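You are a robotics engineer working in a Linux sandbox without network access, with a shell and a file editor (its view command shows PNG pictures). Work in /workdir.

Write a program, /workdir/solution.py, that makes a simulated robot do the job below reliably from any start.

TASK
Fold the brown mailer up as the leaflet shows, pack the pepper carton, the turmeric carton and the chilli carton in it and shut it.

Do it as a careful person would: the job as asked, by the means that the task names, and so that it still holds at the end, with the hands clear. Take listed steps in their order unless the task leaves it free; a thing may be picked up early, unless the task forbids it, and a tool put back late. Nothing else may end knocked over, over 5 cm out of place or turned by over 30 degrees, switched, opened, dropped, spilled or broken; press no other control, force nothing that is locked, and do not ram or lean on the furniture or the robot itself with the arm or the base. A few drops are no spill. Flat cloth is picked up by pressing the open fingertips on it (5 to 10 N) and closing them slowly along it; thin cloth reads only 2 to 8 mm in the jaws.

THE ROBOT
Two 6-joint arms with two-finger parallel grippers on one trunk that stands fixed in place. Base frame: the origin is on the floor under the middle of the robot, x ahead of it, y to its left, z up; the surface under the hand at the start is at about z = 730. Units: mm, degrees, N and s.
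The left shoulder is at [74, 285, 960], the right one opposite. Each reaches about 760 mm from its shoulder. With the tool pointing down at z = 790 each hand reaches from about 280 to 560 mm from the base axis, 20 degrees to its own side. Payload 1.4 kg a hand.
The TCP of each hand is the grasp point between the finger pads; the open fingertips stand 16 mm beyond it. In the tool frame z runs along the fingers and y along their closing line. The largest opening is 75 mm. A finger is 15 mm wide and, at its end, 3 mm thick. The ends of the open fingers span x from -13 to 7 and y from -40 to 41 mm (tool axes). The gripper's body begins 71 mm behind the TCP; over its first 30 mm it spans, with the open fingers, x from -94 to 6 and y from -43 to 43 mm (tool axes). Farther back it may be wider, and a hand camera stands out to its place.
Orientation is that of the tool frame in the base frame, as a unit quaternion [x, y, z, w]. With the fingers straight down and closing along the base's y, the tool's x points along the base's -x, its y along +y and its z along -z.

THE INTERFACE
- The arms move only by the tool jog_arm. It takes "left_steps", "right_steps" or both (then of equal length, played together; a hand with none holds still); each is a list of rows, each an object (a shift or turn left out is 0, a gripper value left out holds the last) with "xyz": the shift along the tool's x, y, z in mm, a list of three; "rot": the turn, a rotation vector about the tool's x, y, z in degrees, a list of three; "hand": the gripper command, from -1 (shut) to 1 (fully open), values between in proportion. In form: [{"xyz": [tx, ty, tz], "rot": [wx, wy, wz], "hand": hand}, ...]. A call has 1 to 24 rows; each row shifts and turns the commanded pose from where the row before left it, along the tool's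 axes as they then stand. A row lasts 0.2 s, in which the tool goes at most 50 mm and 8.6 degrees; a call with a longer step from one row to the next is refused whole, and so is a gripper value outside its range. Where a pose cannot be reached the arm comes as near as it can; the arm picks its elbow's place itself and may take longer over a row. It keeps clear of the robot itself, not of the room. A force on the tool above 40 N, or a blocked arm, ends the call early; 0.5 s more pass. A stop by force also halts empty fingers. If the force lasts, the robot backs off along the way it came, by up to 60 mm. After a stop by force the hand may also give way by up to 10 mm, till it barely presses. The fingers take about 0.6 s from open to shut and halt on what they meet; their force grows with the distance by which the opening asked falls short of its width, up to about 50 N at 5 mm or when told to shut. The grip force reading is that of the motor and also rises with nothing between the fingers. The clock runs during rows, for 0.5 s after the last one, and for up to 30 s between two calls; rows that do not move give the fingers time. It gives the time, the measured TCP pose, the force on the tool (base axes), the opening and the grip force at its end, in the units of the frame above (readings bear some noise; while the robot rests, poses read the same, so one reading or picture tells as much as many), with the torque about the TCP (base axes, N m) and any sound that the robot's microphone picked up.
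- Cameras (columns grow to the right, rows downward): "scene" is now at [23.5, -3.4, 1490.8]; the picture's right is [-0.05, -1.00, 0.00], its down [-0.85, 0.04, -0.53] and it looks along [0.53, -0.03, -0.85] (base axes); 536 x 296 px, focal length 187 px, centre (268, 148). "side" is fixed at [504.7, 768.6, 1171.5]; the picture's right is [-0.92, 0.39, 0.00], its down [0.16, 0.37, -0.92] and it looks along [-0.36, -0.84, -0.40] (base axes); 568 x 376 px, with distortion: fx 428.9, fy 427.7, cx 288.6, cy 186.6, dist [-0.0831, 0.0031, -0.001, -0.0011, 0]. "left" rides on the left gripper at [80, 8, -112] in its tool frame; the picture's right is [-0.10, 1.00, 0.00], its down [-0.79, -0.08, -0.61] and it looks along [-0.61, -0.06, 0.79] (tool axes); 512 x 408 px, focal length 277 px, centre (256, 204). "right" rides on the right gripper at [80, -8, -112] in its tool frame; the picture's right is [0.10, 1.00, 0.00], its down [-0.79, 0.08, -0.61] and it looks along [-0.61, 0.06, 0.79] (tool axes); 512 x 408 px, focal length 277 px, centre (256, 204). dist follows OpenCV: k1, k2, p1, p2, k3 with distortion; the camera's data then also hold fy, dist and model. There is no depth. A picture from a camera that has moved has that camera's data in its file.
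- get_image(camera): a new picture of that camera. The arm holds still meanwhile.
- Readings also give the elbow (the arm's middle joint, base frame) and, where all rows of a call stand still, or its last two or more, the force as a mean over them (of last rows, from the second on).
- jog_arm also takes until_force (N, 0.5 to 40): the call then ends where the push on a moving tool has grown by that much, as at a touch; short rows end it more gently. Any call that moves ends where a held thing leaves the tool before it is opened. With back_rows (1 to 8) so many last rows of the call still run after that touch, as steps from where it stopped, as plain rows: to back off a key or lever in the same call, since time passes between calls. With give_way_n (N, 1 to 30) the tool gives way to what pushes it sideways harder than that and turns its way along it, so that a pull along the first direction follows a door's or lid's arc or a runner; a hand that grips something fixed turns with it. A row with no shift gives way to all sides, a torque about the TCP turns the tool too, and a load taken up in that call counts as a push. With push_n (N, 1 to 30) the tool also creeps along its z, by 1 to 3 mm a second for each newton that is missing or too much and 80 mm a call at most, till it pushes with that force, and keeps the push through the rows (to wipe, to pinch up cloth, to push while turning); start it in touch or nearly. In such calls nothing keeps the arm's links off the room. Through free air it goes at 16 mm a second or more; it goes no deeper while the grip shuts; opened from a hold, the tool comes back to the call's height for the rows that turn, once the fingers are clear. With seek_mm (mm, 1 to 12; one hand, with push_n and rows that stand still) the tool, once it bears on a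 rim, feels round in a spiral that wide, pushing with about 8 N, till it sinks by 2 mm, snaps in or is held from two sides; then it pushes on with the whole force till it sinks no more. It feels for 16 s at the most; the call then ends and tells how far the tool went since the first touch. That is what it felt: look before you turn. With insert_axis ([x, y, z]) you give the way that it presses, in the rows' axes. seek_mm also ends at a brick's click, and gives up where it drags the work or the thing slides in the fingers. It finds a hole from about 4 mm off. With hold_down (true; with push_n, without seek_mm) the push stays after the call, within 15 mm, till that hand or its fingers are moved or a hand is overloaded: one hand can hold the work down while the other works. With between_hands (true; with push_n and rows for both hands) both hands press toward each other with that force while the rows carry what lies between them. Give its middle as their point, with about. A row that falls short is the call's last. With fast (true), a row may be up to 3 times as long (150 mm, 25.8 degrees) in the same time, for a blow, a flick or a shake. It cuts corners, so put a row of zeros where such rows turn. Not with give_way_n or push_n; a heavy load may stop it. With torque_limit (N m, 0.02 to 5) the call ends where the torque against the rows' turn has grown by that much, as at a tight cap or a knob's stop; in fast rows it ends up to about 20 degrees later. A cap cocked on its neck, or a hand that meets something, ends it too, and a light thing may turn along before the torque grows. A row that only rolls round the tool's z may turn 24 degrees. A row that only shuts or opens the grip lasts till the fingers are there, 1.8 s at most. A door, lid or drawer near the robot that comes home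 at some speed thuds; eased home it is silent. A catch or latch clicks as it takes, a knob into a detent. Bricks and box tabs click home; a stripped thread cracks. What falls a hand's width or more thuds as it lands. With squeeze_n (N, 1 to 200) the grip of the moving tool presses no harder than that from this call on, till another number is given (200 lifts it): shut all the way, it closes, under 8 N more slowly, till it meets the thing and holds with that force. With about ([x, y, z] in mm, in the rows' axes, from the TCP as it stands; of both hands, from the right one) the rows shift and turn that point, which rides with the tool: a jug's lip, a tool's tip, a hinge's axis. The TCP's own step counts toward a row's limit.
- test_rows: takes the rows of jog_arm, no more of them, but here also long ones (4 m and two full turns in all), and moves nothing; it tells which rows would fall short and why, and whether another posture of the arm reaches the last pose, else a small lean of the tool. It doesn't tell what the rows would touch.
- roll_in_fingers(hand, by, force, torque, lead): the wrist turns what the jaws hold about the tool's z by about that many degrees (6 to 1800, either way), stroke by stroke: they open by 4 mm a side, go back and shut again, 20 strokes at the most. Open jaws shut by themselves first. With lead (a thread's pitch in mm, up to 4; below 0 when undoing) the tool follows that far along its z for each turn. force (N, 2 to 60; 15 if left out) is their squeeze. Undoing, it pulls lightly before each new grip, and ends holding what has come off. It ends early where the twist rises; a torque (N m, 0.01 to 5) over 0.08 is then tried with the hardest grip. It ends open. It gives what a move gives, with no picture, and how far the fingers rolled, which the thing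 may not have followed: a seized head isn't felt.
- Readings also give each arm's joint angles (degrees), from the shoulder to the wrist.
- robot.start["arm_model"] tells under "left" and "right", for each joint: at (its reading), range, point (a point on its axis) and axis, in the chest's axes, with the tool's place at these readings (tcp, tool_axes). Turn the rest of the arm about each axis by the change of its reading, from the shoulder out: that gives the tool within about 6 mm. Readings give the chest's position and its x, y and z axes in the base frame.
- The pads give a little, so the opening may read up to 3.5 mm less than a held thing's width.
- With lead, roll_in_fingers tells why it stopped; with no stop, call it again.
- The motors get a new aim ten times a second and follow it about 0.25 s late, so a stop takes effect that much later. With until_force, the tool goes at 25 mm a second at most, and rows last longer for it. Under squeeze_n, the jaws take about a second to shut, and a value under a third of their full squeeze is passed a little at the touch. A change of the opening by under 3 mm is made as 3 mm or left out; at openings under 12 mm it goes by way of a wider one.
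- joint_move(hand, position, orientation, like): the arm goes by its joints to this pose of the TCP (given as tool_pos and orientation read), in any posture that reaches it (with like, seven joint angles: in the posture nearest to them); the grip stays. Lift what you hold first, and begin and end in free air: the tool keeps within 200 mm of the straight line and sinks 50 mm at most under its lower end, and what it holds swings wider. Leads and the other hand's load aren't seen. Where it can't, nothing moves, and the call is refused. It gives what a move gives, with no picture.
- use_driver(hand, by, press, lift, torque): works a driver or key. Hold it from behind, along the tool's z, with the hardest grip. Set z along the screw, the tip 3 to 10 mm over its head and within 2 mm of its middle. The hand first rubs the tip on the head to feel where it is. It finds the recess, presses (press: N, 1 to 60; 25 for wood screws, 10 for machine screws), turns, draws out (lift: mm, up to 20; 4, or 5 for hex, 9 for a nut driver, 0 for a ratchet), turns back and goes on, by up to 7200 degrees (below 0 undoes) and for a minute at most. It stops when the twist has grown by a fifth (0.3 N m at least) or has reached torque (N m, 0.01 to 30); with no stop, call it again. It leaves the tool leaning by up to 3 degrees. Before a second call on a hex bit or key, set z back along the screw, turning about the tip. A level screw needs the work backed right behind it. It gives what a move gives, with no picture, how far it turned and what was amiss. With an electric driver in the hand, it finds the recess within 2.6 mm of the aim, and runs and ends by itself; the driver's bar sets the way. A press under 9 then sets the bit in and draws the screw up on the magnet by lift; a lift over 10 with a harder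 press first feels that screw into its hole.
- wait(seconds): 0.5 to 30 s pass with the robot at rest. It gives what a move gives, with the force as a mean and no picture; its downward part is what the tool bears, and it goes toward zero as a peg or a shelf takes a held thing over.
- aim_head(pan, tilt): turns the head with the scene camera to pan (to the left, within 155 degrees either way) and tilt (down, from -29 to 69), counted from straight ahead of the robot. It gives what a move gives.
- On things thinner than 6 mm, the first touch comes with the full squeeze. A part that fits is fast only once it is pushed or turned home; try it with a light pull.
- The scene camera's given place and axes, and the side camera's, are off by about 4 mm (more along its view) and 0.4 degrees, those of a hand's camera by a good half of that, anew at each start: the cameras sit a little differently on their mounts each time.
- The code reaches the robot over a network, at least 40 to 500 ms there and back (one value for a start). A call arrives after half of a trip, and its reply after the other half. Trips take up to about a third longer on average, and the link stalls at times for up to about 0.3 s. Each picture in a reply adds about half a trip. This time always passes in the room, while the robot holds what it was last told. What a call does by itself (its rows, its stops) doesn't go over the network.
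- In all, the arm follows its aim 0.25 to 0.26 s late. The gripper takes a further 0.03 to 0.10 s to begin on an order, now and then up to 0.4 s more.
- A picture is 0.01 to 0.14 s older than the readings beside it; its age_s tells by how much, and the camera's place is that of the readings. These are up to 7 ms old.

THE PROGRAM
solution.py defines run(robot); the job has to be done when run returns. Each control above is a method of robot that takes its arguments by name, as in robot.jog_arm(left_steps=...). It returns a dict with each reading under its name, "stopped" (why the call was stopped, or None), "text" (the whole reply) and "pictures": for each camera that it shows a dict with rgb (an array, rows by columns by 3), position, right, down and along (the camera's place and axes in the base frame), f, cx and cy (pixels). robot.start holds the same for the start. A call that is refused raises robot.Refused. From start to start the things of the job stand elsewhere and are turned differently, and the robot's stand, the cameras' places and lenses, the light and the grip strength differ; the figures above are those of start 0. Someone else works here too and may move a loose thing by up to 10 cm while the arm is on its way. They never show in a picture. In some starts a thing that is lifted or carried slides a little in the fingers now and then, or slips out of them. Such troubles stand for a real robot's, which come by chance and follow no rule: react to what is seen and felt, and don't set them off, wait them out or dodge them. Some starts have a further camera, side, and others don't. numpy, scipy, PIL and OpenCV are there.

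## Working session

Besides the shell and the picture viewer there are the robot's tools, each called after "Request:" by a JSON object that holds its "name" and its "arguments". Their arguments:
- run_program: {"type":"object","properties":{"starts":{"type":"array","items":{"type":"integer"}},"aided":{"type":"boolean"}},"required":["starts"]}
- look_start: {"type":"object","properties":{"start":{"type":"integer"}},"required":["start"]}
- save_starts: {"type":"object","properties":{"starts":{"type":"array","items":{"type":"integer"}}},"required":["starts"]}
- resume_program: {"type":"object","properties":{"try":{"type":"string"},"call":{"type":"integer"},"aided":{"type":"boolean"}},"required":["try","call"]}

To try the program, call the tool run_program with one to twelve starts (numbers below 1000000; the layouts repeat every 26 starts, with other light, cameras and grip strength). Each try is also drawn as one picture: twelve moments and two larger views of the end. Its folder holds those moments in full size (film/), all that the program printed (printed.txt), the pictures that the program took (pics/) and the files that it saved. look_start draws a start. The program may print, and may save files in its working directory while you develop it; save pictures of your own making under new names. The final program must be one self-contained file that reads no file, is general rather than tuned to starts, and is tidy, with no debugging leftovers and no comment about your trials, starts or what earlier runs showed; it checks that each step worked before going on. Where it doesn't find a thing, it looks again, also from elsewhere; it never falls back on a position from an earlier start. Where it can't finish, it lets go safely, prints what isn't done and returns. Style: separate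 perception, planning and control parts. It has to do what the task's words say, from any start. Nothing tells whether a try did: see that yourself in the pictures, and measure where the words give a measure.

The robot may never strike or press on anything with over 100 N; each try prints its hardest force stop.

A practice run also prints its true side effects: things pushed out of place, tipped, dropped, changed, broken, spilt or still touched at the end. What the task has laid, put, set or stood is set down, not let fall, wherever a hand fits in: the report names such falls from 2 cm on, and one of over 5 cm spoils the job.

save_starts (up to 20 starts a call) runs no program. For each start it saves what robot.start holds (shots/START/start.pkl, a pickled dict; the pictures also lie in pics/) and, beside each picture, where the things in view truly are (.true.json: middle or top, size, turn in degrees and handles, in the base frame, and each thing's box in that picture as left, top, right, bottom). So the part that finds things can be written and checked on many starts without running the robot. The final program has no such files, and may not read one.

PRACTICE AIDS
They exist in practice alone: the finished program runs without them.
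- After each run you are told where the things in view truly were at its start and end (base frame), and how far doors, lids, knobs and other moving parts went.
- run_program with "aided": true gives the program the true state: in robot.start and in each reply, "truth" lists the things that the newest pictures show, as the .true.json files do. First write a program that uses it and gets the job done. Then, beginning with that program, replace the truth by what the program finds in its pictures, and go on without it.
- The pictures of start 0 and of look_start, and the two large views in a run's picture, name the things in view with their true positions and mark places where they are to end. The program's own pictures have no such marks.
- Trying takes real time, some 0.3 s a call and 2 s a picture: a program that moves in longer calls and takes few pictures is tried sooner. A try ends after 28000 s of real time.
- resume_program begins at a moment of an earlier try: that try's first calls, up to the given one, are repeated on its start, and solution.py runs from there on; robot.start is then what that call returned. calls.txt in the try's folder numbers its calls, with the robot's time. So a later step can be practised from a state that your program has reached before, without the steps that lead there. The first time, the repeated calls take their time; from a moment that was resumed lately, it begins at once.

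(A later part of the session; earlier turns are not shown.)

```bash
cd /workdir; cat src/track.py
```

```text
CREASES = [name for name in PANELS if name != 'base']
NUMBER = {name: k for k, name in enumerate(PANELS)}


def lineage(name):
    return [] if name == 'base' else lineage(PANELS[name][0]) + [name]


class Edges:
    """Short straight pieces of the mailer's cut edges and creases, and of the board's rim."""
    SAMPLES = 8
    BOARD = len(PANELS)

    def __init__(self):
        rows = []
        for k, (parent, _, _, outline) in enumerate(PANELS.values()):
            for points in self.pieces(outline, 22):
                along = unit(points[-1] - points[0])
                beside = set(panel_at(points.mean(0) + np.outer([-1, 1], np.cross(along, Z))).tolist()) - {k}
                if beside <= {-1, NUMBER.get(parent)}:
                    rows.append((points, k, max(beside, default=-1)))
        corners = np.array([[1, 1, 0], [-1, 1, 0], [-1, -1, 0], [1, -1, 0]]) * [*BOARD / 2, 0]
        rows += [(points, self.BOARD, -1) for points in self.pieces(corners, 45)]
        self.points, self.panel, self.mate = map(np.array, zip(*rows))
        self.moved_by = np.array([[crease in lineage(name) for crease in CREASES] for name in [*PANELS, 'base']])[self.panel]

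    def pieces(self, outline, longest):
        for a, b in zip(outline, np.roll(outline, -1, 0)):
            count = int(np.ceil(np.linalg.norm(b - a) / longest))
            if np.linalg.norm(b - a) > 8:
                t = (np.arange(count * self.SAMPLES) + 0.5) / (count * self.SAMPLES)
                yield from (a + (b - a) * t[:, None]).reshape(count, -1, 3)


EDGES = Edges()


def covered(points, eye, frames, exempt=lambda panel: False):
    """Which points lie behind a panel of the mailer."""
    hidden = np.zeros(points.shape[:-1], bool)
    way = np.linalg.norm(points - eye, axis=-1)
    for k, T in enumerate(frames):
        p, e = (points - T[:3, 3]) @ T[:3, :3], (eye - T[:3, 3]) @ T[:3, :3]
        t = p[..., 2] / (p[..., 2] - e[2] + 1e-9)
        hidden |= (t * way > 1.5) & (t < 1) & (panel_at(p + t[..., None] * (e - p)) == k) & np.logical_not(exempt(k))
    return hidden


class Sighting:
    """The pieces of edge that a picture should show, and how strongly it shows an edge at each offset across them."""
    PAD = 9

    def __init__(self, picture, mailer, board, angles, reach, wanted=True):
        self.picture, eye = picture, picture.camera[:3, 3]
        self.frames = np.array([mailer @ F for F in panel_frames(angles).values()] + [board])
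        self.reach, index = reach, np.flatnonzero(np.broadcast_to(wanted, len(EDGES.panel)))
        frames, flat = self.frames[EDGES.panel[index]], EDGES.points[index].copy()
        local_eye = np.einsum('nji,nj->ni', frames[:, :3, :3], eye - frames[:, :3, 3])
        on_board, crease = EDGES.panel[index] == EDGES.BOARD, EDGES.mate[index] >= 0
        side_seen = ((local_eye - flat[:, 0]) * np.cross(flat[:, -1] - flat[:, 0], Z)).sum(1) > 0
        flat[..., 2] = np.select([crease, on_board & side_seen], [0.8 * np.sign(local_eye[:, 2]), -BOARD_THICKNESS])[:, None]
        points = flat @ frames[:, :3, :3].transpose(0, 2, 1) + frames[:, None, :3, 3]
        pixels, depth = picture.project(points)
        own = lambda k: ((EDGES.panel[index] == k) | (EDGES.mate[index] == k))[:, None]
        shown = (picture.sample(picture.free, pixels) > 0.99) & (depth > 30) & ~covered(points, eye, self.frames[:-1], own)
        run = pixels[:, -1] - pixels[:, 0]
        length = np.linalg.norm(run, axis=1)
        keep = (shown.sum(1) >= 5) & (length > 2.5) & (depth.min(1) > 30)
        self.index, self.points, self.on_board = index[keep], points[keep].mean(1), on_board[keep]
        if not keep.any():
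            return
        self.pixels, shown, frames = pixels[keep].mean(1), shown[keep], frames[keep]
        self.normals = run[keep] @ [[0, 1], [-1, 0]] / length[keep, None]
        local = apply(inv(picture.camera), self.points)
        slant = (self.normals * local[:, :2]).sum(1) / local[:, 2]
        self.gradient = np.column_stack([self.normals, -slant]) * picture.f / local[:, 2:] @ picture.camera[:3, :3].T
        fold = np.array([0.0] + [angles[name] for name in CREASES] + [0.0])[EDGES.panel[self.index]]
        self.band = crease[keep] & (np.abs(fold) < 25) & (local_eye[keep, 2] > 0)
        in_plane = np.linalg.norm(np.cross(self.gradient, frames[:, :3, 2]), axis=1)
        self.step = np.where(self.band, np.clip(in_plane, 0.6, 2.5), 1.0)
        self.weight = np.minimum(1, length[keep] * shown.mean(1) / 10) * np.where(self.on_board, 0.5, 1)
        offsets = np.arange(-reach - self.PAD, reach + self.PAD + 1)[:, None, None] * (self.step[:, None] * self.normals)
        grid = pixels[keep][:, None] + offsets.transpose(1, 0, 2)[:, :, None]
        free = picture.sample(picture.free, grid) * shown[:, None]
        profile = (picture.sample(picture.tones, grid) * free[..., None]).sum(2) / (free.sum(2)[..., None] + 1e-6)
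        self.table = self.respond(profile, free.sum(2) > 3.5)

    def respond(self, profile, known):
        """Cut edges and folds show as a step or a thin dark line, flat creases as a dark band."""
        span = lambda data, a, b: sum(np.roll(data, -t, 1) for t in range(a, b + 1)) / (b - a + 1)
        light = profile[..., 0]
        step = (span(profile, 1, 2) - span(profile, -2, -1)) / STEP_SCALE
        line = (np.minimum(span(light, 2, 3), span(light, -3, -2)) - light) / LINE_SCALE
        band = ((span(light, 4, 6) + span(light, -6, -4)) / 2 - span(light, -1, 1)
                - 0.3 * np.abs(span(light, 4, 6) - span(light, -6, -4))) / BAND_SCALE
        power = np.where(self.band[:, None], np.maximum(band, 0) ** 2, (step ** 2).sum(2) + np.maximum(line, 0) ** 2)
        strength = np.log1p(power) * (np.where(self.band[:, None], span(known * 1.0, -6, 6), span(known * 1.0, -3, 3)) > 0.99)
        return np.tanh(np.maximum(strength - span(strength, -5, 5), 0) / PEAK_SCALE)[:, self.PAD:-self.PAD]

    def peaks(self):
        """The offset (pixels) and strength of the likeliest edge across each piece."""
        ticks = np.arange(-self.reach, self.reach + 1)
        best = (self.table * np.exp(-0.5 * (ticks / self.reach) ** 2)).argmax(1)
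        near = self.table ** 2 * (np.abs(ticks - ticks[best, None]) <= 2)
        return (near @ ticks) / (near.sum(1) + 1e-9) * self.step, self.table[np.arange(len(best)), best]

    def support(self):
        """How well each piece is borne out close to its expected place."""
        return self.table[:, self.reach - 1:self.reach + 2].max(1)


LINE_SCALE, BAND_SCALE, PEAK_SCALE = 0.025, 0.02, 0.8


def twists(T):
    """Columns of (turn, shift) for a degree about, and a millimetre along, each axis of a frame."""
    turns = T[:3, :3] * np.pi / 180
    return np.block([[turns, np.zeros((3, 3))], [np.cross(T[:3, 3], turns.T).T, T[:3, :3]]])


def hinge_twist(T, point, axis):
    turn = T[:3, :3] @ axis * np.pi / 180
    return np.r_[turn, np.cross(apply(T, point), turn)]


def joined(sightings, part):
    """One array for the pieces of all pictures."""
    return np.concatenate([part(seen) for seen in sightings] or [[]])


class Tracker:
    """Keeps the mailer's pose, its fold angles and the arms' calibration in step with the pictures (a Kalman filter).

    The state ends with what holds for one look only: how the mailer rocks, and how each hand wobbles."""
    MAILER, BOARD, FOLDS = slice(0, 3), slice(3, 6), slice(6, 22)
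    ARM, KEPT, ROCK = {RIGHT: slice(22, 46), LEFT: slice(46, 70)}, slice(0, 70), slice(70, 73)
    LEVEL, UPRIGHT = [3, 4, 2], [0, 1, 5]
    ARM_SPREAD = [0.7] * 3 + [7, 7, 3] + [1.2, 1.5, 1.5, 2.2, 2.2, 2.5] + [0.5, 1.2, 1.2, 1.2, 1.2, 0.7] + [0.3] * 3 + [1.5, 1.5, 2.5]
    ROCK_SPREAD, WOBBLE_SPREAD = [0.7, 0.7, 0.7], [0.25] * 3 + [0.8] * 3
    FINGERTIPS = np.array([[6.3, -39.5, 16.0], [6.3, 39.5, 16.0]])
    UNSURE, BORNE_OUT, WELL_BORNE_OUT = 3.0, 0.6, 0.76

    def __init__(self, arms, world):
        self.arms, self.world = arms, world
        self.cov = np.diag(np.r_[[5, 5, 1.5], [6, 6, 0.7], [0.3] * 16, self.ARM_SPREAD * 2] ** 2)
        self.random = np.random.default_rng(0)
        self.pictures, self.fits = [], dict.fromkeys(arms, 0)

    def loosened(self, cov, shift, turn, folds):
        more = np.zeros(len(cov))
        more[self.MAILER] = np.square([shift, shift, turn])
        more[self.FOLDS] = np.maximum(np.square([folds.get(name, 0.0) for name in CREASES]) - np.diag(cov)[self.FOLDS], 0)
        return cov + np.diag(more)

    def loosen(self, shift=0.0, turn=0.0, **folds):
        """The mailer may have moved, and these creases turned, by about so much."""
        self.cov = self.loosened(self.cov, shift, turn, folds)

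    def settle(self, **folds):
        """These creases are known to be at these angles."""
        self.world.angles.update(folds)
        rows = [self.FOLDS.start + CREASES.index(name) for name in folds]
        self.cov[rows] = self.cov[:, rows] = 0
        self.cov[rows, rows] = 1

    def doubts(self, cov):
        return dict(zip(CREASES, np.sqrt(np.diag(cov)[self.FOLDS])))

    def knows_arms(self, closely=False):
        """Whether both arms have been seen in a first few postures, or in many."""
        return min(self.fits.values()) >= (8 if closely else 2)

    def wobble(self, picture):
        first = self.ROCK.stop + 6 * self.pictures.index(picture)
        return slice(first, first + 6)

    def gather(self):
        w, x = self.world, np.zeros(self.ROCK.stop + 6 * len(self.pictures))
        x[self.MAILER], x[self.BOARD] = ([*T[:2, 3], heading(T)] for T in (w.mailer, w.board))
        x[self.FOLDS] = [w.angles[name] for name in CREASES]
        for side, arm in self.arms.items():
            x[self.ARM[side]] = arm.errors
        return x

    def adopt(self, x):
        w = self.world
        w.mailer, w.board = level(*x[self.MAILER], BOARD_Z + 1), level(*x[self.BOARD], BOARD_Z)
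        w.angles.update(zip(CREASES, x[self.FOLDS]))
        for side, arm in self.arms.items():
            arm.recalibrate(x[self.ARM[side]].copy())
        self.place_cameras(x)

    def place_cameras(self, x):
        for side, arm in self.arms.items():
            arm.set_errors(x[self.ARM[side]])
        for picture in self.pictures:
            if picture.arm:
                picture.follow_arm(x[self.wobble(picture)])

    def sight(self, x, reach, wanted=True):
        """The edges as they would lie in the pictures if the state were x."""
        self.place_cameras(x)
        mailer = level(*x[self.MAILER], BOARD_Z + 1) @ nudge(np.zeros(3), np.insert(x[self.ROCK], [2, 2, 2], 0))
        model = mailer, level(*x[self.BOARD], BOARD_Z), dict(zip(CREASES, x[self.FOLDS]))
        return [seen for picture in self.pictures if len((seen := Sighting(picture, *model, reach, wanted)).index)]

    def slopes(self, seen):
        """By how many pixels each piece moves across itself for each part of the state."""
        lever, picture = np.column_stack([np.cross(seen.points, seen.gradient), seen.gradient]), seen.picture
        J, on_mailer = np.zeros((len(lever), self.ROCK.stop + 6 * len(self.pictures))), ~seen.on_board[:, None]
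        mailer, board = (twists(pose(np.eye(3), T[:3, 3])) for T in seen.frames[[0, -1]])
        J[:, self.MAILER] = lever @ mailer[:, self.LEVEL] * on_mailer
        J[:, self.ROCK] = lever @ twists(seen.frames[0])[:, self.UPRIGHT] * on_mailer
        J[:, self.BOARD] = lever @ board[:, self.LEVEL] * ~on_mailer
        hinges = [hinge_twist(seen.frames[NUMBER[name]], *PANELS[name][1:3]) for name in CREASES]
        J[:, self.FOLDS] = lever @ np.transpose(hinges) * EDGES.moved_by[seen.index]
        if arm := picture.arm:
            q = picture.joints
            links = arm.mount @ np.array(arm.kin.frames(q + arm.offsets(q)))
            joints = np.transpose([hinge_twist(*joint) for joint in zip(links, arm.kin.points, arm.kin.axes)])
            parts = [twists(pose(np.eye(3), arm.kin.base)), joints, joints * arm.swing(q), twists(picture.camera)]
            J[:, self.ARM[arm.side]] = -lever @ np.hstack(parts)
            J[:, self.wobble(picture)] = -lever @ twists(picture.tool)
        return J

    def search(self, x, cov, wanted):
        """The likeliest state over a wide range, found by drawing ever closer samples."""
        J = joined(self.sight(x, 2, wanted), lambda seen: self.slopes(seen) / seen.step[:, None])
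        if len(J) < 8:
            return x
        spread = np.sqrt(np.percentile(((J @ cov) * J).sum(1), 80))
        reach = int(np.clip(3 * spread, 6, 70))
        sightings = self.sight(x, reach, wanted)
        table, weight = joined(sightings, lambda seen: seen.table), joined(sightings, lambda seen: seen.weight)
        values, vectors = np.linalg.eigh(cov)
        root = vectors * np.sqrt(np.maximum(values, 0))
        _, sizes, modes = np.linalg.svd(J @ root, full_matrices=False)
        basis = root @ modes[sizes >= min(0.3 * np.sqrt(len(J)), sizes[0])].T
        moves, rows, ticks = np.float32(J @ basis), np.arange(len(J)), np.arange(-reach, reach + 1)

        def scores(z, width):
            soft = (table[:, :, None] * np.exp(-0.5 * ((ticks[:, None] - ticks) / width) ** 2, dtype=np.float32)).max(1)
            soft = np.pad((soft - soft.mean(1, keepdims=True) * (reach > 12)) * weight[:, None], ((0, 0), (1, 1)))
            cells = np.clip(np.float32(z) @ moves.T + reach + 1.5, 0, len(ticks) + 1).astype(np.int32)
            return soft[rows, cells].sum(1) - 0.25 * (z ** 2).sum(1)

        z, width = self.random.normal(size=(6000, basis.shape[1])) * 1.2, max(spread / 4, 1.5)
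        whitening = 1 / np.sqrt((moves ** 2).mean(0))
        for _ in range(9):
            best = z[np.argsort(scores(z, width))[-40:]]
            z = np.repeat(best, 40, 0)
            z += self.random.normal(size=z.shape) * np.minimum(0.7 * width * whitening, 0.6) * (np.arange(len(z)) % 40 > 0)[:, None]
            width = max(0.72 * width, 1.2)
        return x + basis @ best[-1]

    def scan(self, x, crease, unsure):
        """The angle at which the panels on a crease are borne out best: it may have been missed, but hardly folded much further."""
        k = self.FOLDS.start + CREASES.index(crease)
        others = [n for n, name in enumerate(CREASES) if name in unsure and crease in lineage(name)[:-1]]
        wanted = EDGES.moved_by[:, CREASES.index(crease)] & ~(EDGES.moved_by[:, others].any(1) & (EDGES.mate != NUMBER[crease]))
        wanted &= (EDGES.panel != NUMBER[crease]) | (EDGES.mate < 0)

        def score(angle):
            sightings = self.sight(np.r_[x[:k], angle, x[k + 1:]], 2, wanted)
            surprise = min(0.25 * ((angle - x[k]) / unsure[crease]) ** 2, 2.0)
            return joined(sightings, lambda seen: (seen.support() - 0.3) * seen.weight).sum() - surprise

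        return max([x[k], *np.arange(-46, min(x[k] + 34, 136), 2.0)], key=score)

    def hunt(self, pictures):
        """Places (x, y, yaw) far around the last one at which the mailer's edges lie best on like edges of the pictures."""
        world, yaws = self.world, np.arange(-52, 53, 4.0)
        shifts = np.mgrid[-138:139:6, -138:139:6, :1].reshape(3, -1).T
        scores = np.zeros((len(yaws), len(shifts)))
        for picture in pictures:
            maps = picture.edge_maps()
            for row, yaw in zip(scores, yaws):
                seen = Sighting(picture, world.mailer @ pose(rot(Z, yaw)), world.board, world.angles, 1, EDGES.panel < EDGES.BOARD)
                if len(seen.index):
                    pixels = np.clip(picture.project(seen.points + shifts[:, None])[0] + 0.5, 0, np.array(maps.shape[1::-1]) - 1).astype(int)
                    ways = np.rint(np.arctan2(*seen.normals.T[::-1]) / np.pi * maps.shape[2]).astype(int) % maps.shape[2]
                    row += maps[pixels[..., 1], pixels[..., 0], ways] @ seen.weight
        for _ in range(3):
            k, n = np.unravel_index(scores.argmax(), scores.shape)
            yield [*(world.mailer[:3, 3] + shifts[n])[:2], heading(world.mailer) + yaws[k]]
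            scores[np.ix_(np.abs(yaws - yaws[k]) < 10, np.linalg.norm(shifts - shifts[n], axis=1) < 20)] = -np.inf

    def fingertips(self, picture):
        """Rows of (slopes, miss in pixels) that tie the camera's seat to the open fingertips in its picture."""
        rows, seat = [], slice(self.ARM[picture.arm.side].stop - 6, self.ARM[picture.arm.side].stop)
        for tip in apply(picture.tool, self.FINGERTIPS):
            pixel, _ = picture.project(tip)
            grid = pixel + np.dstack(np.meshgrid(np.arange(-12, 12, 0.25), np.arange(-12, 16, 0.25)))
            light = np.exp(picture.sample(picture.tones, grid)[..., 0])
            dark, bright = np.percentile(light[-16:], 20), np.percentile(light[:12], 5)
            finger = light < (dark + bright) / 2
            top = finger.any(1).argmax()
            cap = grid[top:top + 8][finger[top:top + 8]]
            if bright > 2 * dark and finger[top:].any(1).all() and 12 < top < 84 and np.ptp(cap[:, 0]) < 9:
                miss = np.array([cap[:, 0].mean(), cap[0, 1]]) - pixel
                J = np.zeros((2, self.ROCK.stop + 6 * len(self.pictures)))
                moved = [picture.camera @ inv(nudge(np.zeros(3), change)) @ inv(picture.camera) for change in np.eye(6)]
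                J[:, seat] = np.transpose([picture.project(apply(T, tip))[0] - pixel for T in moved])
                if miss @ np.linalg.solve(J[:, seat] @ self.cov[seat, seat] @ J[:, seat].T + np.eye(2), miss) < 14:
                    rows += zip(J, miss)
        return rows

    def refine(self, prior, x, cov, wanted=True):
        """The state and its covariance after pulling each piece to the edge next to it."""
        after = cov
        for reach in (4, 3, 3):
            sightings = self.sight(x, reach, wanted)
            if not sightings:
                break
            miss, strength = joined(sightings, lambda seen: np.transpose(seen.peaks())).T
            noise = 1.0 + (0.8 * joined(sightings, lambda seen: np.linalg.norm(seen.gradient, axis=1))) ** 2
            weight = joined(sightings, lambda seen: seen.weight) * np.maximum(strength - 0.15, 0) / (noise + miss ** 2)
            J = joined(sightings, self.slopes)
            for picture in self.pictures:
                for row, off in self.fingertips(picture) if picture.arm and picture.opening > 73 else ():
                    J, miss, weight = np.vstack([J, row]), np.r_[miss, off], np.r_[weight, 0.5]
            after = np.linalg.solve(np.eye(len(x)) + cov @ (J.T * weight) @ J, cov)
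            x = prior + after @ (J.T * weight) @ (miss + J @ (x - prior))
        return x, (after + after.T) / 2

    def fit(self, start, doubt):
        """The share of the mailer's edges that the pictures bear out, the state and its covariance, from a first guess."""
        cov = np.diag(np.r_[np.zeros(self.KEPT.stop), self.ROCK_SPREAD, self.WOBBLE_SPREAD * len(self.pictures)] ** 2)
        cov[self.KEPT, self.KEPT] = doubt
        unsure = {name: spread for name, spread in self.doubts(doubt).items() if spread > self.UNSURE}
        loose = EDGES.moved_by[:, [CREASES.index(name) for name in unsure]].sum(1)
        sure = loose <= (np.isin(EDGES.panel, [NUMBER[name] for name in unsure]) & (EDGES.mate >= 0))
        prior, x = start.copy(), self.search(start, cov, sure)
        if unsure:
            x, _ = self.refine(prior, x, cov, sure)
        for crease in unsure:
            k = self.FOLDS.start + CREASES.index(crease)
            prior[k] = x[k] = self.scan(x, crease, unsure)
        x, cov = self.refine(prior, x, cov)
        self.sightings = self.sight(x, 2)
        weight = joined(self.sightings, lambda seen: seen.weight * ~seen.on_board)
        return joined(self.sightings, Sighting.support) @ weight / (weight.sum() + 3), x, cov[self.KEPT, self.KEPT]

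    def update(self, pictures, far=False, or_else=None):
        """Fits the model to pictures, near the last pose or far around it, and keeps a fit that they bear out.

        Other fold angles may be given, which are tried too."""
        self.pictures = pictures
        before = self.gather()
        starts = [np.r_[place, before[self.MAILER.stop:]] for place in self.hunt(pictures)] if far else [before]
        if or_else:
            folds = list({**self.world.angles, **or_else}.values())
            starts += [np.r_[x[:self.FOLDS.start], folds, x[self.FOLDS.stop:]] for x in starts]
        self.share, x, cov = max((self.fit(start, self.cov) for start in starts), key=lambda fit: fit[0])
        if 0.4 < self.share < self.WELL_BORNE_OUT and self.world.angles['front'] > 30:
            refolded = self.fit(x, self.loosened(cov, 1, 0.5, dict.fromkeys(self.world.loose_flaps(), 9)))
            if refolded[0] > self.share + 0.04:
                self.share, x, cov = refolded
        self.place_cameras(before)
        if self.share < self.BORNE_OUT:
            return False
        for side, arm in self.arms.items():
            self.fits[side] += any(picture.arm is arm for picture in pictures)
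        self.cov = cov
        self.adopt(x)
        return True
```

```bash
cd /workdir; cat src/x_dev.py tools/mock.py; cat src/main.py; cat /tmp/e1.py
```

```text
import pickle, zlib, time, traceback, sys
np.set_printoptions(suppress=True, precision=1, linewidth=160)
TRUE_NAMES = {'front wall': 'front', 'back wall': 'back', 'lid': 'lid', 'tuck flap': 'tuck'}
for _s in ('left', 'right'):
    for _a, _b in (('front ear', 'fear'), ('back ear', 'bear'), ('lid wing', 'wing'), ('outer wall', 'outer'), ('wall top', 'top'), ('inner wall', 'inner')):
        TRUE_NAMES[f'{_s} {_a}'] = _b + _s[0].upper()


class Stop(Exception):
    pass


class Spy:
    """Wraps the robot: logs calls and keeps the newest truth."""
    def __init__(self, robot):
        self.robot, self.start, self.Refused = robot, robot.start, robot.Refused
        self.things, self.log, self.last, self.before, self.fresh = {}, [], robot.start, 0, set()
        self.see(robot.start)

    def see(self, r):
        for t in r.get('truth') or []:
            self.things[t['name']] = t

    def __getattr__(self, name):
        def call(**k):
            r = getattr(self.robot, name)(**k)
            self.see(r)
            if 'time' in r: self.last = r
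            keep = {a: b for a, b in r.items() if a not in ('text', 'pictures')}
            if name == 'get_image':
                self.fresh |= {t['name'] for t in r.get('truth') or []}
                shot = r['pictures'][k['camera']]
                if shot: keep['shot'] = {a: b for a, b in shot.items() if a != 'rgb'}
            self.log.append(dict(call=name, args=k, reply=keep))
            return r
        return call

    def calls(self):
        return self.before + len(self.log)

    def angles(self):
        return {TRUE_NAMES[n[13:]]: t['now'] for n, t in self.things.items() if 'now' in t and n[13:] in TRUE_NAMES}

    def pose(self, name, z):
        t = self.things[name]
        return level(t['centre'][0], t['centre'][1], t['yaw'], z)


def state_of(job):
    tr = job.eyes.tracker
    return dict(arms={s: (a.command, a.aim.__dict__, a.sent_opening, a.errors, a.reading, a.width) for s, a in job.arms.items()},
                world=pickle.loads(pickle.dumps(job.world.__dict__)), cov=tr.cov.copy(), fits=dict(tr.fits),
                own={k: v for k, v in job.__dict__.items() if isinstance(v, (int, float, str, bool, set, type(None))) and not k.startswith('x_')})


def restore(job, state):
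    job.world.__dict__.update(state['world'])
    job.__dict__.update(state['own'])
    job.eyes.tracker.cov, job.eyes.tracker.fits = state['cov'], state['fits']
    for s, (command, aim, opening, errors, reading, width) in state['arms'].items():
        a = job.arms[s]
        a.set_errors(errors)
        a.command, a.aim, a.sent_opening, a.reading, a.width = command, Aim(**aim), opening, reading, width


class DevJob(Job):
    def __init__(self, robot):
        self.spy = Spy(robot)
        self.x_mock = type(robot).__name__ == 'Mock'
        super().__init__(self.spy)
        self.shown, self.looks, self.trace, self.x_depth = {}, [], open('trace.txt', 'w'), 0
        if self.x_mock:
            return robot.attach(self)
        eyes, tracker = self.eyes, self.eyes.tracker
        picture, update, find, play = eyes.picture, tracker.update, eyes.find_cartons, self.driver.play

        def picture2(side=None, *a):
            p = picture(side, *a)
            p.call, p.readings = len(self.spy.log) - 1, {s: (a.reading, a.width) for s, a in self.arms.items()}
            return p

        def update2(pictures, far=False, or_else=None):
            state, unsure = state_of(self), [n for n, d in tracker.doubts(tracker.cov).items() if d > 3]
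            t0 = time.process_time()
            ok = update(pictures, far, or_else)
            fresh = {TRUE_NAMES.get(n[13:]) for n in self.spy.fresh}
            self.looks.append(dict(state=state, pictures=[(p.call, p.arm and p.arm.side, p.readings) for p in pictures], things=dict(self.spy.things), fresh=fresh, ok=ok))
            s = f'look{len(self.looks) - 1} {"".join(p.arm.name[0] if p.arm else "s" for p in pictures)} {tracker.share:.2f}{" FAR" * far}{"" if ok else " REJECTED"} {time.process_time() - t0:.1f}s'
            if ok and 'brown mailer' in self.spy.things:
                D, A, doubts = inv(self.spy.pose('brown mailer', 741)) @ self.world.mailer, self.spy.angles(), tracker.doubts(tracker.cov)
                s += f' dM{np.r_[D[:2, 3], heading(D)]}'
                s += ''.join(f' {n}{"" if n in fresh else "?"}={A[n]:.0f}:{self.world.angles[n] - A[n]:+.0f}' + (f'~{doubts[n]:.0f}' if doubts[n] > 3 else '')
                             for n in A if n in unsure or (n in fresh and abs(self.world.angles[n] - A[n]) > 4))
                self.spy.fresh = set()
            self.say(s, False)
            return ok

        def find2(pictures, *a, **k):
            found = find(pictures, *a, **k)
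            try:
                tell(found)
            except Exception as e:
                self.say(f'DEVERR {e!r}', False)
            return found

        def tell(found):
            s = 'cartons'
            for n, d in found.items():
                s += f' {n} ~{d:.0f}'
                if n + ' carton' in self.spy.things:
                    T = self.spy.pose(n + ' carton', 748)
                    C = self.world.cartons[n] if n in self.world.cartons else self.world.mailer @ self.world.packed[n]
                    D, B = inv(T) @ C, inv(self.spy.pose('brown mailer', 741)) @ T
                    s += f' at{T[:2, 3]} d{np.r_[(C - T)[:2, 3], wrap(2 * heading(D)) / 2]}'
                    if np.abs(B[:2, 3]).max() < 80: s += f' BOX{np.r_[B[:2, 3], wrap(2 * heading(B)) / 2, self.spy.things[n + " carton"]["centre"][2]]}'
            self.say(s, False)

        def play2(*a):
            try:
                play(*a)
            finally:
                st = [f for f in traceback.extract_stack() if f.name not in ('play2', 'move', 'ensure', '<lambda>', 'stroke')]
                self.say('/'.join(f.name for f in st[-2:]))

        eyes.picture, tracker.update, eyes.find_cartons, self.driver.play = picture2, update2, find2, play2

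    def say(self, tag, moved=True):
        s = f"#{self.spy.calls()} {self.spy.last['time']:.0f}s {tag}"
        if moved and 'brown mailer' in self.spy.things:
            ang = {n: a for n, a in self.spy.angles().items() if abs(a - self.shown.get(n, 0)) > 1.6}
            self.shown.update(ang)
            t, M = self.spy.things['brown mailer'], self.world.mailer
            s += f" M{t['centre'][0]:.0f},{t['centre'][1]:.0f},{t['yaw']:.0f}" + (f" tilt{t['tilt']}" if t['tilt'] else '') + ''.join(f' {n}={a:.0f}' for n, a in ang.items())
            for side, arm in self.arms.items():
                if M is not None and (arm.name + '_steps') in self.spy.log[-1]['args'] and 'reach' not in tag:
                    f = np.array([side, 1, 1])
                    s += f" |{arm.name[0]} {(apply(inv(M), arm.where()) * f).round(0)} e{(M[:3, :3].T @ (arm.where() - arm.aim.point) * f).round(0) if 0 else ''} F{(M[:3, :3].T @ arm.force * f).round(0)} w{arm.width:.0f}".replace('. ', ' ').replace('.]', ']').replace(' e ', ' ')
            if self.spy.last.get('heard'): s += f" HEARD {self.spy.last['heard']}"
        print(s, file=self.trace, flush=True)

    def ensure(self, what, done, action, tries=3):
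        def action2():
            n = self.spy.calls()
            if self.x_mock:
                print('==', what)
            else:
                self.say(f'== {what}', False)
                if self.x_depth == 1:
                    print(f"#{n} {self.spy.last['time']:.0f}s {what}")
                    pickle.dump(dict(state_of(self), things=self.spy.things, calls=n, model=self.spy.start['arm_model'], key=self.spy.last['left_tool_pos']), open(f'cp_{n:03d}.pkl', 'wb'))
            if STOP and STOP in what:
                raise Stop()
            try:
                action()
            except Trouble as t:
                self.say(f'TROUBLE {t}', False)
                raise
        self.x_depth += 1
        try:
            super().ensure(what, done, action2, tries)
        finally:
            self.x_depth -= 1

    def save(self):
        pickle.dump({'log': self.spy.log, 'start': {k: v for k, v in self.spy.start.items() if k != 'pictures'}, 'looks': self.looks, 'before': self.spy.before}, open('log.pkl', 'wb'))


def run(robot):
    states = pickle.loads(zlib.decompress(bytes.fromhex(RESUME))) if RESUME else []
    state = min(states, key=lambda s: np.abs(np.subtract(s['key'], robot.start['left_tool_pos'])).sum()) if states else None
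    if state:
        robot.start.setdefault('arm_model', state['model'])
        robot.start['truth'] = list(state['things'].values())
    job = DevJob(robot)
    if state:
        restore(job, state)
        job.spy.before = state['calls']
    try:
        (EXPERIMENT or Job.work)(job)
        print('ALL DONE', job.spy.last['time'])
    except Stop:
        print('stopped', job.spy.last['time'])
    except Exception:
        print("CRASH", " < ".join(f"{f.name}:{f.lineno}" for f in traceback.extract_tb(sys.exc_info()[2])[::-1][:6]), repr(sys.exc_info()[1]))
    if not job.x_mock:
        job.save()
# kinematic mock: plays solution.py (dev build) with perfect perception, reports clearances after each move
import sys,os,copy,pickle,json,glob,time,traceback
sys.path.insert(0,'/workdir/tools')
import numpy as np, geo
from dev import tile
G={'__name__':'sol'}; exec(compile(open('/workdir/solution.py').read(),'solution.py','exec'),G); globals().update({k:v for k,v in G.items() if not k.startswith('__')})
NAMES=[f'f{i}' for i in range(6) for s in 'ab']+['body','motor','cam','rod','j5','l4','j4','fore','x']
BOARDS={1:(449,53),2:(520,-18),4:(520,-18),11:(484,-14),15:(414,18),19:(449,-18)}
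LEVEL=int(os.environ.get('ALL',0))
class Mock:
    class Refused(Exception): pass
    def __init__(s,n=1):
        s.start=pickle.load(open(f'/workdir/shots/{n}/start.pkl','rb')); s.num=n
        T={}
        for f in glob.glob(f'/workdir/shots/{n}/pics/*.true.json'):
            for t in json.load(open(f))['things']: T[t['name']]=t
        s.things=T
        s.T={h:pose(Rot.from_quat(s.start[h+'_orientation']).as_matrix(),s.start[h+'_tool_pos']) for h in ('left','right')}
        s.w={h:75 for h in s.T}; s.t=0; s.n=0; s.worst={}; s.ims=[]; s.tags=[]
    def attach(s,job):
        s.job=job; w=job.world; tr=job.eyes.tracker; P=lambda t,z: level(*t['centre'][:2],t['yaw'],z)
        def blank(scene):
            b=s.things.get('sample parcel work board'); w.board=P(b,740) if b else level(*BOARDS[s.num],-45,740)
            if w.mailer is None:
                w.mailer=P(s.things['brown mailer'],741)
                for c in ('pepper','turmeric','chilli'): w.cartons[c]=P(s.things[c+' carton'],748.5)
            return True
        def update(pictures,far=False,or_else=None):
            s.t+=1
            for p in pictures:
                if p.arm: tr.fits[p.arm.side]+=1
            return True
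        def picture(side=None):
            s.t+=.5; return type('P',(),{'arm':job.arms.get(side)})
        job.eyes.find_blank=job.eyes.find_mailer=blank; tr.update=update; job.eyes.picture=picture
        def fc(p,names=('pepper','turmeric','chilli'),doubt=0):
            if doubt:
                for k,n in enumerate(names):
                    if n not in w.cartons: w.packed[n]=pose(p=[job.stager.SLOTS[k][1],6,9])
            return {n:1 for n in names if n in w.cartons or n in w.packed}
        job.eyes.find_cartons=fc
        play,stroke=job.driver.play,job.stroke
        def play2(*a):
            play(*a)
            st=[f.name for f in traceback.extract_stack() if f.name not in ('play2','move','ensure','<lambda>','stroke','stroke2','action2')]
            s.tag='/'.join(st[-2:]); s.pending and s.mark(s.tag)
        def stroke2(side,keys,speed=60.,rest=0):
            s.pending=False
            for k,key in enumerate(keys):
                stroke(side,[key],speed); s.t-=.9*(k>0); s.mark(f'{s.tag}.{k}')
            s.pending=True
        s.pending=True; job.driver.play=play2; job.stroke=stroke2; job.say=lambda t,m=True: print('   ',t)
        G['print']=lambda *a,**k: None if str(a[0]).startswith('==') and not LEVEL else print(*a,**k)
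        job.driver.sounds=lambda:'click'
    def low(s,k,v,info):
        if k not in s.worst or v<s.worst[k][0]: s.worst[k]=(v,info)
    def check(s):
        S={}
        for a in s.job.arms.values():
            q=a.kin.ik(s.T[a.name]); S[a.name]=so=a.solids(q,s.w[a.name]); p,r=so.beads()
            room=np.minimum(q-a.kin.limits[:,0],a.kin.limits[:,1]-q); room[2]-=20
            s.low(a.name[0]+'m',room.min(),f'j{room.argmin()+1}')
            s.low(a.name[0]+'plat',(TRUNK.distances(p)-r).min(),'')
            s.low(a.name[0]+'floor',(s.job.world.headroom(p)-r)[so.owner>=10].min(),'')
        p,r=S['left'].beads(); d=S['right'].distances(p)-r; s.low('arms',d.min(),NAMES[d.min(1).argmin()]); s.S=S
    def mark(s,tag):
        s.check(); w=s.job.world; fr=panel_frames(w.angles); out=''
        for h,so in s.S.items():
            hits=[]
            for n,p in [] if w.mailer is None else [(n,apply(w.mailer@fr[n],p)) for n,p in PANEL_POINTS.items()]+[(n,apply(T,CARTON_TOP)) for n,T in w.cartons.items()]:
                P=p[p[:,2]>745]
                if len(P):
                    d=so.distances(P).min(1)
                    if d.min()<5: hits.append(f'{n}:{NAMES[d.argmin()]}:{d.min():.0f}')
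            if hits: out+=f' {h[0]}[{" ".join(hits)}]'
        lim={'m':4,'plat':9,'floor':-1,'arms':18}
        bad=' '.join(f'{k}={v[0]:.0f}{v[1]}' for k,v in s.worst.items() if v[0]<lim[k if k=='arms' else k[1:]])
        rep=bad==getattr(s,'bad',''); s.bad=bad
        if (bad and not rep) or (out and LEVEL) or LEVEL>1: print(f'{s.t:4.0f}s {tag:14s}',out if LEVEL else '','  !!'+bad if bad else '')
        s.worst={}
        if any(a in tag for a in sys.argv[1:]):
            hands={a.name:(a.pose_at(a.kin.ik(s.T[a.name])),s.w[a.name]) for a in s.job.arms.values()}
            for eye in json.loads(os.environ.get('EYES','[[60,-520,330],[520,160,300]]')):
                s.ims.append(geo.scene(w.mailer,w.angles,hands,eye,tag,620,size=(480,400)))
    def reply(s):
        s.n+=1
        r=dict(time=s.t,stopped=None,text='')
        for h in s.T:
            r[h+'_tool_pos']=s.T[h][:3,3].tolist(); r[h+'_orientation']=Rot.from_matrix(s.T[h][:3,:3]).as_quat().tolist()
            r[h+'_contact_force']=[0,0,4.]; r[h+'_grasp_force']=3*(s.w[h]<27); r[h+'_gripper_width']=38.2 if abs(s.w[h]-30)<.1 and any(f.name in ('take_carton','pack') for f in traceback.extract_stack()) else max(s.w[h],1.2)
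        return r
    def jog_arm(s,left_steps=None,right_steps=None,**k):
        S={h:v for h,v in (('left',left_steps),('right',right_steps)) if v}
        for i in range(len(next(iter(S.values())))):
            for h,v in S.items():
                assert np.linalg.norm(v[i]['xyz'])<=50 and np.linalg.norm(v[i]['rot'])<=8.6
                s.T[h]=s.T[h]@pose(from_rotvec(v[i].get('rot',[0,0,0])),v[i].get('xyz',[0,0,0]))
                if 'hand' in v[i]: s.w[h]=(v[i]['hand']+1)*37.5
            s.t+=.2; s.check()
        s.t+=.9
        return s.reply()
    def wait(s,seconds): s.t+=seconds; return s.reply()
    def aim_head(s,**k): return s.reply()
os.chdir('/tmp')
for n in os.environ.get('START','1').split(','):
    m=Mock(int(n)); t0=time.time(); print('######## start',n)
    G['run'](m); print('cpu',round(time.time()-t0))
    if m.ims: tile(m.ims,4,'m')


def run(robot):
    job = Job(robot)
    try:
        job.work()
    except (Failure, Trouble, robot.Refused) as failure:
        print(f'Not done: {failure}, and the steps after it.')
        job.give_up()
def EXPERIMENT(job):
    try:
        job.work()
    finally:
        if not job.x_mock:
            job.robot.get_image(camera='scene')
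            print({k: round(v) for k, v in job.spy.angles().items()})
```

```bash
cd /workdir; sed -n 1,60p runs/055_start108/trace.txt | cut -c1-200; cat /tmp/dr.py
```

```text
#0 0s == looking for the blank
#1 3s survey/reach M472,-66,-45
#3 4s look0 s 0.70 0.1s dM[ 6.1  1.2 -0. ]
#4 4s look1 r 0.33 REJECTED 0.2s
#5 4s look2 l 0.72 0.1s dM[5.8 1.3 0. ]
#6 11s go_to_view/reach M472,-66,-45
#8 11s look3 r 0.64 0.2s dM[5.9 1.4 0. ]
#8 11s look4 l 0.83 0.1s dM[5.8 1.6 0. ]
#9 14s go_to_view/reach M472,-66,-45
#11 14s look5 r 0.70 0.1s dM[5.8 1.6 0.1]
#11 14s look6 l 0.78 0.1s dM[5.8 1.7 0.1]
#11 14s cartons pepper ~4 at[397. 173.] d[ 3.1 -3.5 -2. ] turmeric ~1 at[ 610. -318.] d[ 0.4  0.2 -1. ] chilli ~2 at[ 689. -200.] d[ 4.3 -1.  -1. ]
#11 14s == folding the front wall up
#11 14s == clearing the board
#12 22s pull_carton/reach M472,-66,-45
#13 22s cartons pepper ~1 at[397. 173.] d[ 9.  -8.1 -0.5]
#14 24s pull_carton/reach M472,-66,-45
#15 25s clear_way/pull_carton M472,-66,-45 |l [224  65   6] F[0 0 1] w28
#16 27s clear_way/pull_carton M472,-66,-45 |l [219  87   7] F[ 2 -1  1] w28
#17 29s clear_way/pull_carton M472,-66,-45 |l [205 184   6] F[ 2 -3  1] w28
#18 31s clear_way/pull_carton M472,-66,-45 |l [207 179  62] F[-0 -0 -2] w61
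#19 31s cartons pepper ~1 at[483. 225.] d[ 7.1 -8.7 -2.2]
#19 31s == laying the blank straight
#20 34s drag/reach M472,-66,-45
#22 41s action2/drag M415,-28,-61 |r [-67 -61   0] F[ 6  2 12] w0 |l [168  85  -6] F[-3 -0  4] w0
#23 43s action2/drag M400,-22,-65 |r [-94 -70   0] F[ 6  2 13] w0 |l [165  93  -6] F[ 3 -2  0] w0
#24 44s action2/drag M399,-21,-65 |r [-96 -71  -0] F[ 6  4 13] w0 |l [163  93  -5] F[ 4 -1  1] w0
#25 45s action2/drag M398,-21,-65 |r [-107  -69   -0] F[ 2  6 10] w0 |l [163  92  -6] F[-1  1  2] w0
#26 46s action2/drag M396,-22,-66 |r [-97 -74  -0] F[2 6 8] w0 |l [163  91  -6] F[-3  0  2] w0
#27 48s action2/drag M395,-22,-66 |r [-94 -75  23] F[-1  1 -2] w0 |l [164  92  24] F[-4  1 -2] w0
#28 50s go_to_view/reach M395,-22,-66
#30 50s look7 rl 0.17 REJECTED 0.2s
#30 50s look8 rl 0.71 FAR 2.0s dM[6.2 3.6 0. ]
#30 50s == laying the blank straight
#31 54s drag/reach M395,-22,-66
#32 59s action2/drag M385,-9,-69 |r [ 38 -28  -0] F[ 6  3 12] w0 |l [135  59  -5] F[ 1 -2  1] w0
#33 60s action2/drag M373,1,-72 |r [ 18 -40  -0] F[ 5  4 11] w0 |l [131  63  -5] F[ 2 -2  2] w0
#34 61s action2/drag M371,1,-72 |r [ 16 -42  -0] F[ 5  6 14] w0 |l [128  65  -5] F[ 3 -2  1] w0
#35 63s action2/drag M371,1,-72 |r [ 19 -44  25] F[-1 -0 -2] w0 |l [130  62  23] F[-0  0 -1] w0
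#36 65s go_to_view/reach M371,1,-72
#38 65s look9 rl 0.74 0.2s dM[ 4.4  3.7 -0.1]
#38 65s == laying the blank straight
#39 67s drag/reach M371,1,-72
#40 70s action2/drag M371,2,-73 |r [ 83 -18  -1] F[ 4  4 12] w0 |l [129  67  -6] F[ 1 -1 -1] w0
#41 72s action2/drag M368,5,-74 |r [ 78 -23  -1] F[ 5  6 12] w0 |l [127  68  -5] F[ 3 -3  2] w0
#42 73s action2/drag M365,8,-76 |r [ 72 -29  -1] F[ 5  4 12] w0 |l [126  68  -5] F[ 2 -2  1] w0
#43 74s action2/drag M364,8,-76 |r [ 72 -30  23] F[-1  0 -2] w0 |l [127  68  23] F[-3  3 -1] w0
#44 76s go_to_view/reach M364,8,-76
#46 76s look10 rl 0.73 0.2s dM[4.2 4.4 0.5]
#46 76s == laying the blank straight
#47 79s drag/reach M364,8,-76
#48 82s action2/drag M365,7,-77 |r [ 83 -14  -2] F[-1  4  9] w0 |l [128  58  -6] F[ 2 -3  1] w0
#49 83s action2/drag M365,7,-77 |r [ 83 -15  -2] F[-0  5  8] w0 |l [123  61  -6] F[ 3 -4  2] w0
#50 84s action2/drag M365,7,-77 |r [ 83 -16  -2] F[1 5 9] w0 |l [122  62  -6] F[ 2 -3  1] w0
#51 85s action2/drag M365,7,-77 |r [ 83 -17  -2] F[1 5 9] w0 |l [122  63  -6] F[ 2 -2  2] w0
#52 87s action2/drag M363,6,-77 |r [ 83 -19  22] F[-0 -0 -2] w0 |l [123  62  25] F[-1  0 -2] w0
#53 88s go_to_view/reach M363,6,-77
#55 88s look11 rl 0.76 0.2s dM[4.2 3.9 0.2]
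#55 88s == laying the blank straight
#56 91s drag/reach M363,6,-77
import re,glob,numpy as np
rows=[]
for f in sorted(glob.glob('/workdir/runs/05[345]*/trace.txt')):
    Z={'r':[], 'l':[]}
    for l in open(f):
        if 'action2/drag' in l or '/press ' in l:
            for h,p,F in re.findall(r'\|(.) \[([^\]]*)\] F\[([^\]]*)\]',l):
                p=np.array(p.split(),float);F=np.array(F.split(),float)
                if p[2]<10: Z[h].append((p[2],F[2],np.hypot(*F[:2]),'drag' in l))
    print(f.split('/')[-2],' '.join(f"{h} drag z{np.median([a[0] for a in z if a[3]]):3.0f} Fz{np.median([a[1] for a in z if a[3]]):3.0f} Fxy{np.median([a[2] for a in z if a[3]]):3.0f}" for h,z in Z.items()), 'press',[(int(a[0]),int(a[1])) for a in Z['l'] if not a[3]])
```

```bash
cd /workdir; grep -v "go_to_view" runs/055_start52/trace.txt | cut -c1-200 | sed -n 1,120p
```

```text
#0 0s == looking for the blank
#1 4s survey/reach M237,-30,-90
#3 5s look0 s 0.80 0.1s dM[5.5 0.1 0. ]
#4 5s look1 r 0.80 0.1s dM[ 5.5  0.2 -0.1]
#5 5s look2 l 0.75 0.1s dM[ 5.4  0.  -0. ]
#8 10s look3 r 0.81 0.1s dM[ 5.4  0.1 -0. ]
#8 10s look4 l 0.74 0.1s dM[5.5 0.1 0. ]
#11 12s look5 r 0.86 0.1s dM[5.5 0.1 0. ]
#11 12s look6 l 0.80 0.1s dM[5.5 0.1 0. ]
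#11 12s cartons pepper ~1 at[276. 310.] d[-0.1 -6.2 -0.2] turmeric ~1 at[ 217. -333.] d[ 0.1 -6.3  0. ] chilli ~1 at[ 354. -392.] d[-0.6 -5.8  1. ]
#11 12s == folding the front wall up
#11 12s == clearing the board
#12 19s pull_carton/reach M237,-30,-90
#13 19s cartons pepper ~1 at[276. 310.] d[-5.7 -6.5 -1. ]
#14 20s pull_carton/reach M237,-30,-90
#15 21s clear_way/pull_carton M237,-30,-90 |l [328  -1   7] F[0 1 2] w28
#16 22s clear_way/pull_carton M237,-30,-90 |l [333  13   7] F[-1 -0  0] w28
#17 24s clear_way/pull_carton M237,-30,-90 |l [358  92   7] F[-1 -1  3] w28
#18 26s clear_way/pull_carton M237,-30,-90 |l [357  87  64] F[ 2  1 -2] w60
#19 26s cartons pepper ~1 at[361. 331.] d[-2.9 -5.9 -1. ]
#19 26s == laying the blank straight
#20 29s drag/reach M237,-30,-90
#21 33s action2/drag M246,-50,-64 |r [ 83 110   0] F[ 5 -6 12] w0 |l [134  80  -0] F[-1  5  9] w0
#22 35s action2/drag M261,-59,-52 |r [ 66 138   0] F[ 4 -6 11] w0 |l [139  58   0] F[-2  5  6] w0
#23 36s action2/drag M262,-59,-51 |r [ 64 140   1] F[ 4 -6 10] w0 |l [139  57   0] F[-1  5  8] w0
#24 37s action2/drag M262,-59,-51 |r [ 64 141  24] F[ 1 -0 -1] w0 |l [141  58  26] F[-1 -0 -2] w0
#27 39s look7 rl 0.82 0.1s dM[ 4.9 -4.1  0.3]
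#27 39s == laying the blank straight
#28 42s drag/reach M262,-59,-51
#29 46s action2/drag M278,-69,-30 |r [92  6  0] F[-2 -6 10] w0 |l [ 98 116   0] F[-3  3  6] w0
#30 48s action2/drag M291,-69,-20 |r [101  34   1] F[-2 -6 10] w0 |l [109 102   0] F[-2  2  7] w0
#31 49s action2/drag M293,-68,-20 |r [101  38   1] F[-2 -8 10] w0 |l [110 102   0] F[-3  3  8] w0
#32 50s action2/drag M294,-68,-19 |r [102  41   1] F[-3 -7 12] w0 |l [110 101   1] F[-3  2  6] w0
#33 52s action2/drag M294,-68,-19 |r [102  42  24] F[ 1  1 -2] w0 |l [110 103  25] F[ 0 -0 -2] w0
#36 53s look8 rl 0.82 0.1s dM[ 2.3 -6.5  0. ]
#36 53s == laying the blank straight
#37 56s drag/reach M294,-68,-19
#38 61s action2/drag M303,-68,-5 |r [ 28 -55   0] F[-5 -3 10] w0 |l [ 63 144   1] F[-6  0  6] w0
#39 62s action2/drag M313,-62,3 |r [ 45 -42  -0] F[-7 -3 12] w0 |l [ 80 139   0] F[-5  0  4] w0
#40 63s action2/drag M316,-59,5 |r [ 50 -37   0] F[-7 -4 12] w0 |l [ 84 139   1] F[-4  1  6] w0
#41 64s action2/drag M316,-60,5 |r [ 50 -35  25] F[ 0 -1 -2] w0 |l [ 82 142  25] F[-1 -0 -1] w0
#44 66s look9 rl 0.81 0.2s dM[-0.9 -6.2  0.5]
#44 66s == laying the blank straight
#45 69s drag/reach M316,-60,5
#46 74s action2/drag M326,-50,23 |r [ 19 -74   0] F[-9 -2  9] w0 |l [-17 146  -0] F[-6 -1  8] w0
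#47 76s action2/drag M338,-44,33 |r [ 54 -61   0] F[-8 -2 10] w0 |l [ -1 150  -0] F[-5 -1  8] w0
#48 77s action2/drag M340,-44,34 |r [ 58 -60   0] F[-8 -2 11] w0 |l [  1 150  -0] F[-6 -1  8] w0
#49 78s action2/drag M339,-44,34 |r [ 57 -60  24] F[ 1  1 -1] w0 |l [  2 152  25] F[-1 -1 -2] w0
#52 80s look10 rl 0.83 0.2s dM[-3.1 -4.8  0.4]
#52 80s == laying the blank straight
#53 82s drag/reach M339,-44,34
#54 87s action2/drag M360,-35,48 |r [-31 -98   0] F[-8  2 10] w0 |l [-86  92  -1] F[-2 -3  8] w0
#55 88s action2/drag M371,-29,55 |r [  -1 -104    1] F[-8  2 12] w0 |l [-84  98  -1] F[-1 -5  8] w0
#56 89s action2/drag M373,-28,56 |r [   4 -105    1] F[-7  2 10] w0 |l [-83 100  -1] F[-1 -5  8] w0
#57 91s action2/drag M373,-28,56 |r [   5 -105   23] F[-0  1 -1] w0 |l [-83 101  25] F[-2 -1 -1] w0
#60 92s look11 rl 0.84 0.1s dM[-5.1 -2.6  0.5]
#60 92s == laying the blank straight
#61 94s drag/reach M373,-28,56
#62 99s action2/drag M393,-4,76 |r [-54 -71  -0] F[-7  4 13] w0 |l [-119   70   -1] F[ 0 -4  7] w0
#63 100s action2/drag M402,4,85 |r [-30 -85  -0] F[-8  4 12] w0 |l [-119   79   -1] F[-0 -3  7] w0
#64 102s action2/drag M406,7,88 |r [-21 -90  -0] F[-8  3 13] w0 |l [-118   82   -1] F[-1 -5  7] w0
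#65 102s action2/drag M406,7,88 |r [-21 -90  -0] F[-1 -2 15] w0 |l [-118   82   -1] F[-1 -3  6] w0
#66 104s action2/drag M406,7,88 |r [-21 -90   0] F[-0 -2 15] w0 |l [-118   82   -1] F[-1 -2  7] w0
#67 105s action2/drag M405,6,88 |r [-24 -88  24] F[ 1 -1 -2] w0 |l [-119   81   25] F[-0 -3 -1] w0
#70 107s look12 rl 0.85 0.1s dM[-4.7  0.1 -0.1]
#70 107s == laying the blank straight
#71 109s drag/reach M405,6,88
#72 112s action2/drag M405,6,88 |r [-112   -1   -2] F[-2  1 13] w0 |l [-112    4   -1] F[ 1 -2  8] w0
#73 113s action2/drag M405,6,88 |r [-111   -0   -2] F[-4  2 13] w0 |l [-111    5   -1] F[-0 -4  8] w0
#74 114s action2/drag M405,7,88 |r [-111   -0   -2] F[-4  2 13] w0 |l [-111    6   -2] F[ 1 -6  6] w0
#75 115s action2/drag M405,7,88 |r [-110   -0   -1] F[-4  2 13] w0 |l [-111    7   -1] F[ 1 -5  8] w0
#76 116s action2/drag M405,7,88 |r [-110   -0   -1] F[-5  2 12] w0 |l [-111    7   -1] F[ 0 -6  8] w0
#77 117s action2/drag M404,6,88 |r [-109   -2   23] F[-1 -1 -2] w0 |l [-114   10   25] F[ 0  0 -2] w0
#80 119s look13 rl 0.86 0.1s dM[-4.8 -0.4 -0.2]
#80 119s == laying the blank straight
#81 122s drag/reach M404,6,88
#82 124s action2/drag M404,6,88 |r [-112   -1   -2] F[-1  2 13] w0 |l [-113    4   -1] F[-0 -3  8] w0
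#83 126s action2/drag M404,6,88 |r [-111   -0   -1] F[-4  2 14] w0 |l [-112    6   -1] F[ 1 -4  8] w0
#84 126s action2/drag M404,7,88 |r [-111   -0   -2] F[-4  3 13] w0 |l [-112    6   -1] F[ 0 -5  8] w0
#85 128s action2/drag M404,7,88 |r [-111   -0   -2] F[-4  2 14] w0 |l [-112    7   -1] F[ 1 -5  9] w0
#86 128s action2/drag M404,7,88 |r [-110   -0   -2] F[-5  3 14] w0 |l [-112    7   -1] F[ 1 -5  7] w0
#87 130s action2/drag M404,7,88 |r [-108   -4   23] F[-0 -1 -1] w0 |l [-114    8   24] F[ 1 -1 -2] w0
#90 131s look14 rl 0.85 0.2s dM[-5.8 -0.3 -0.1]
```

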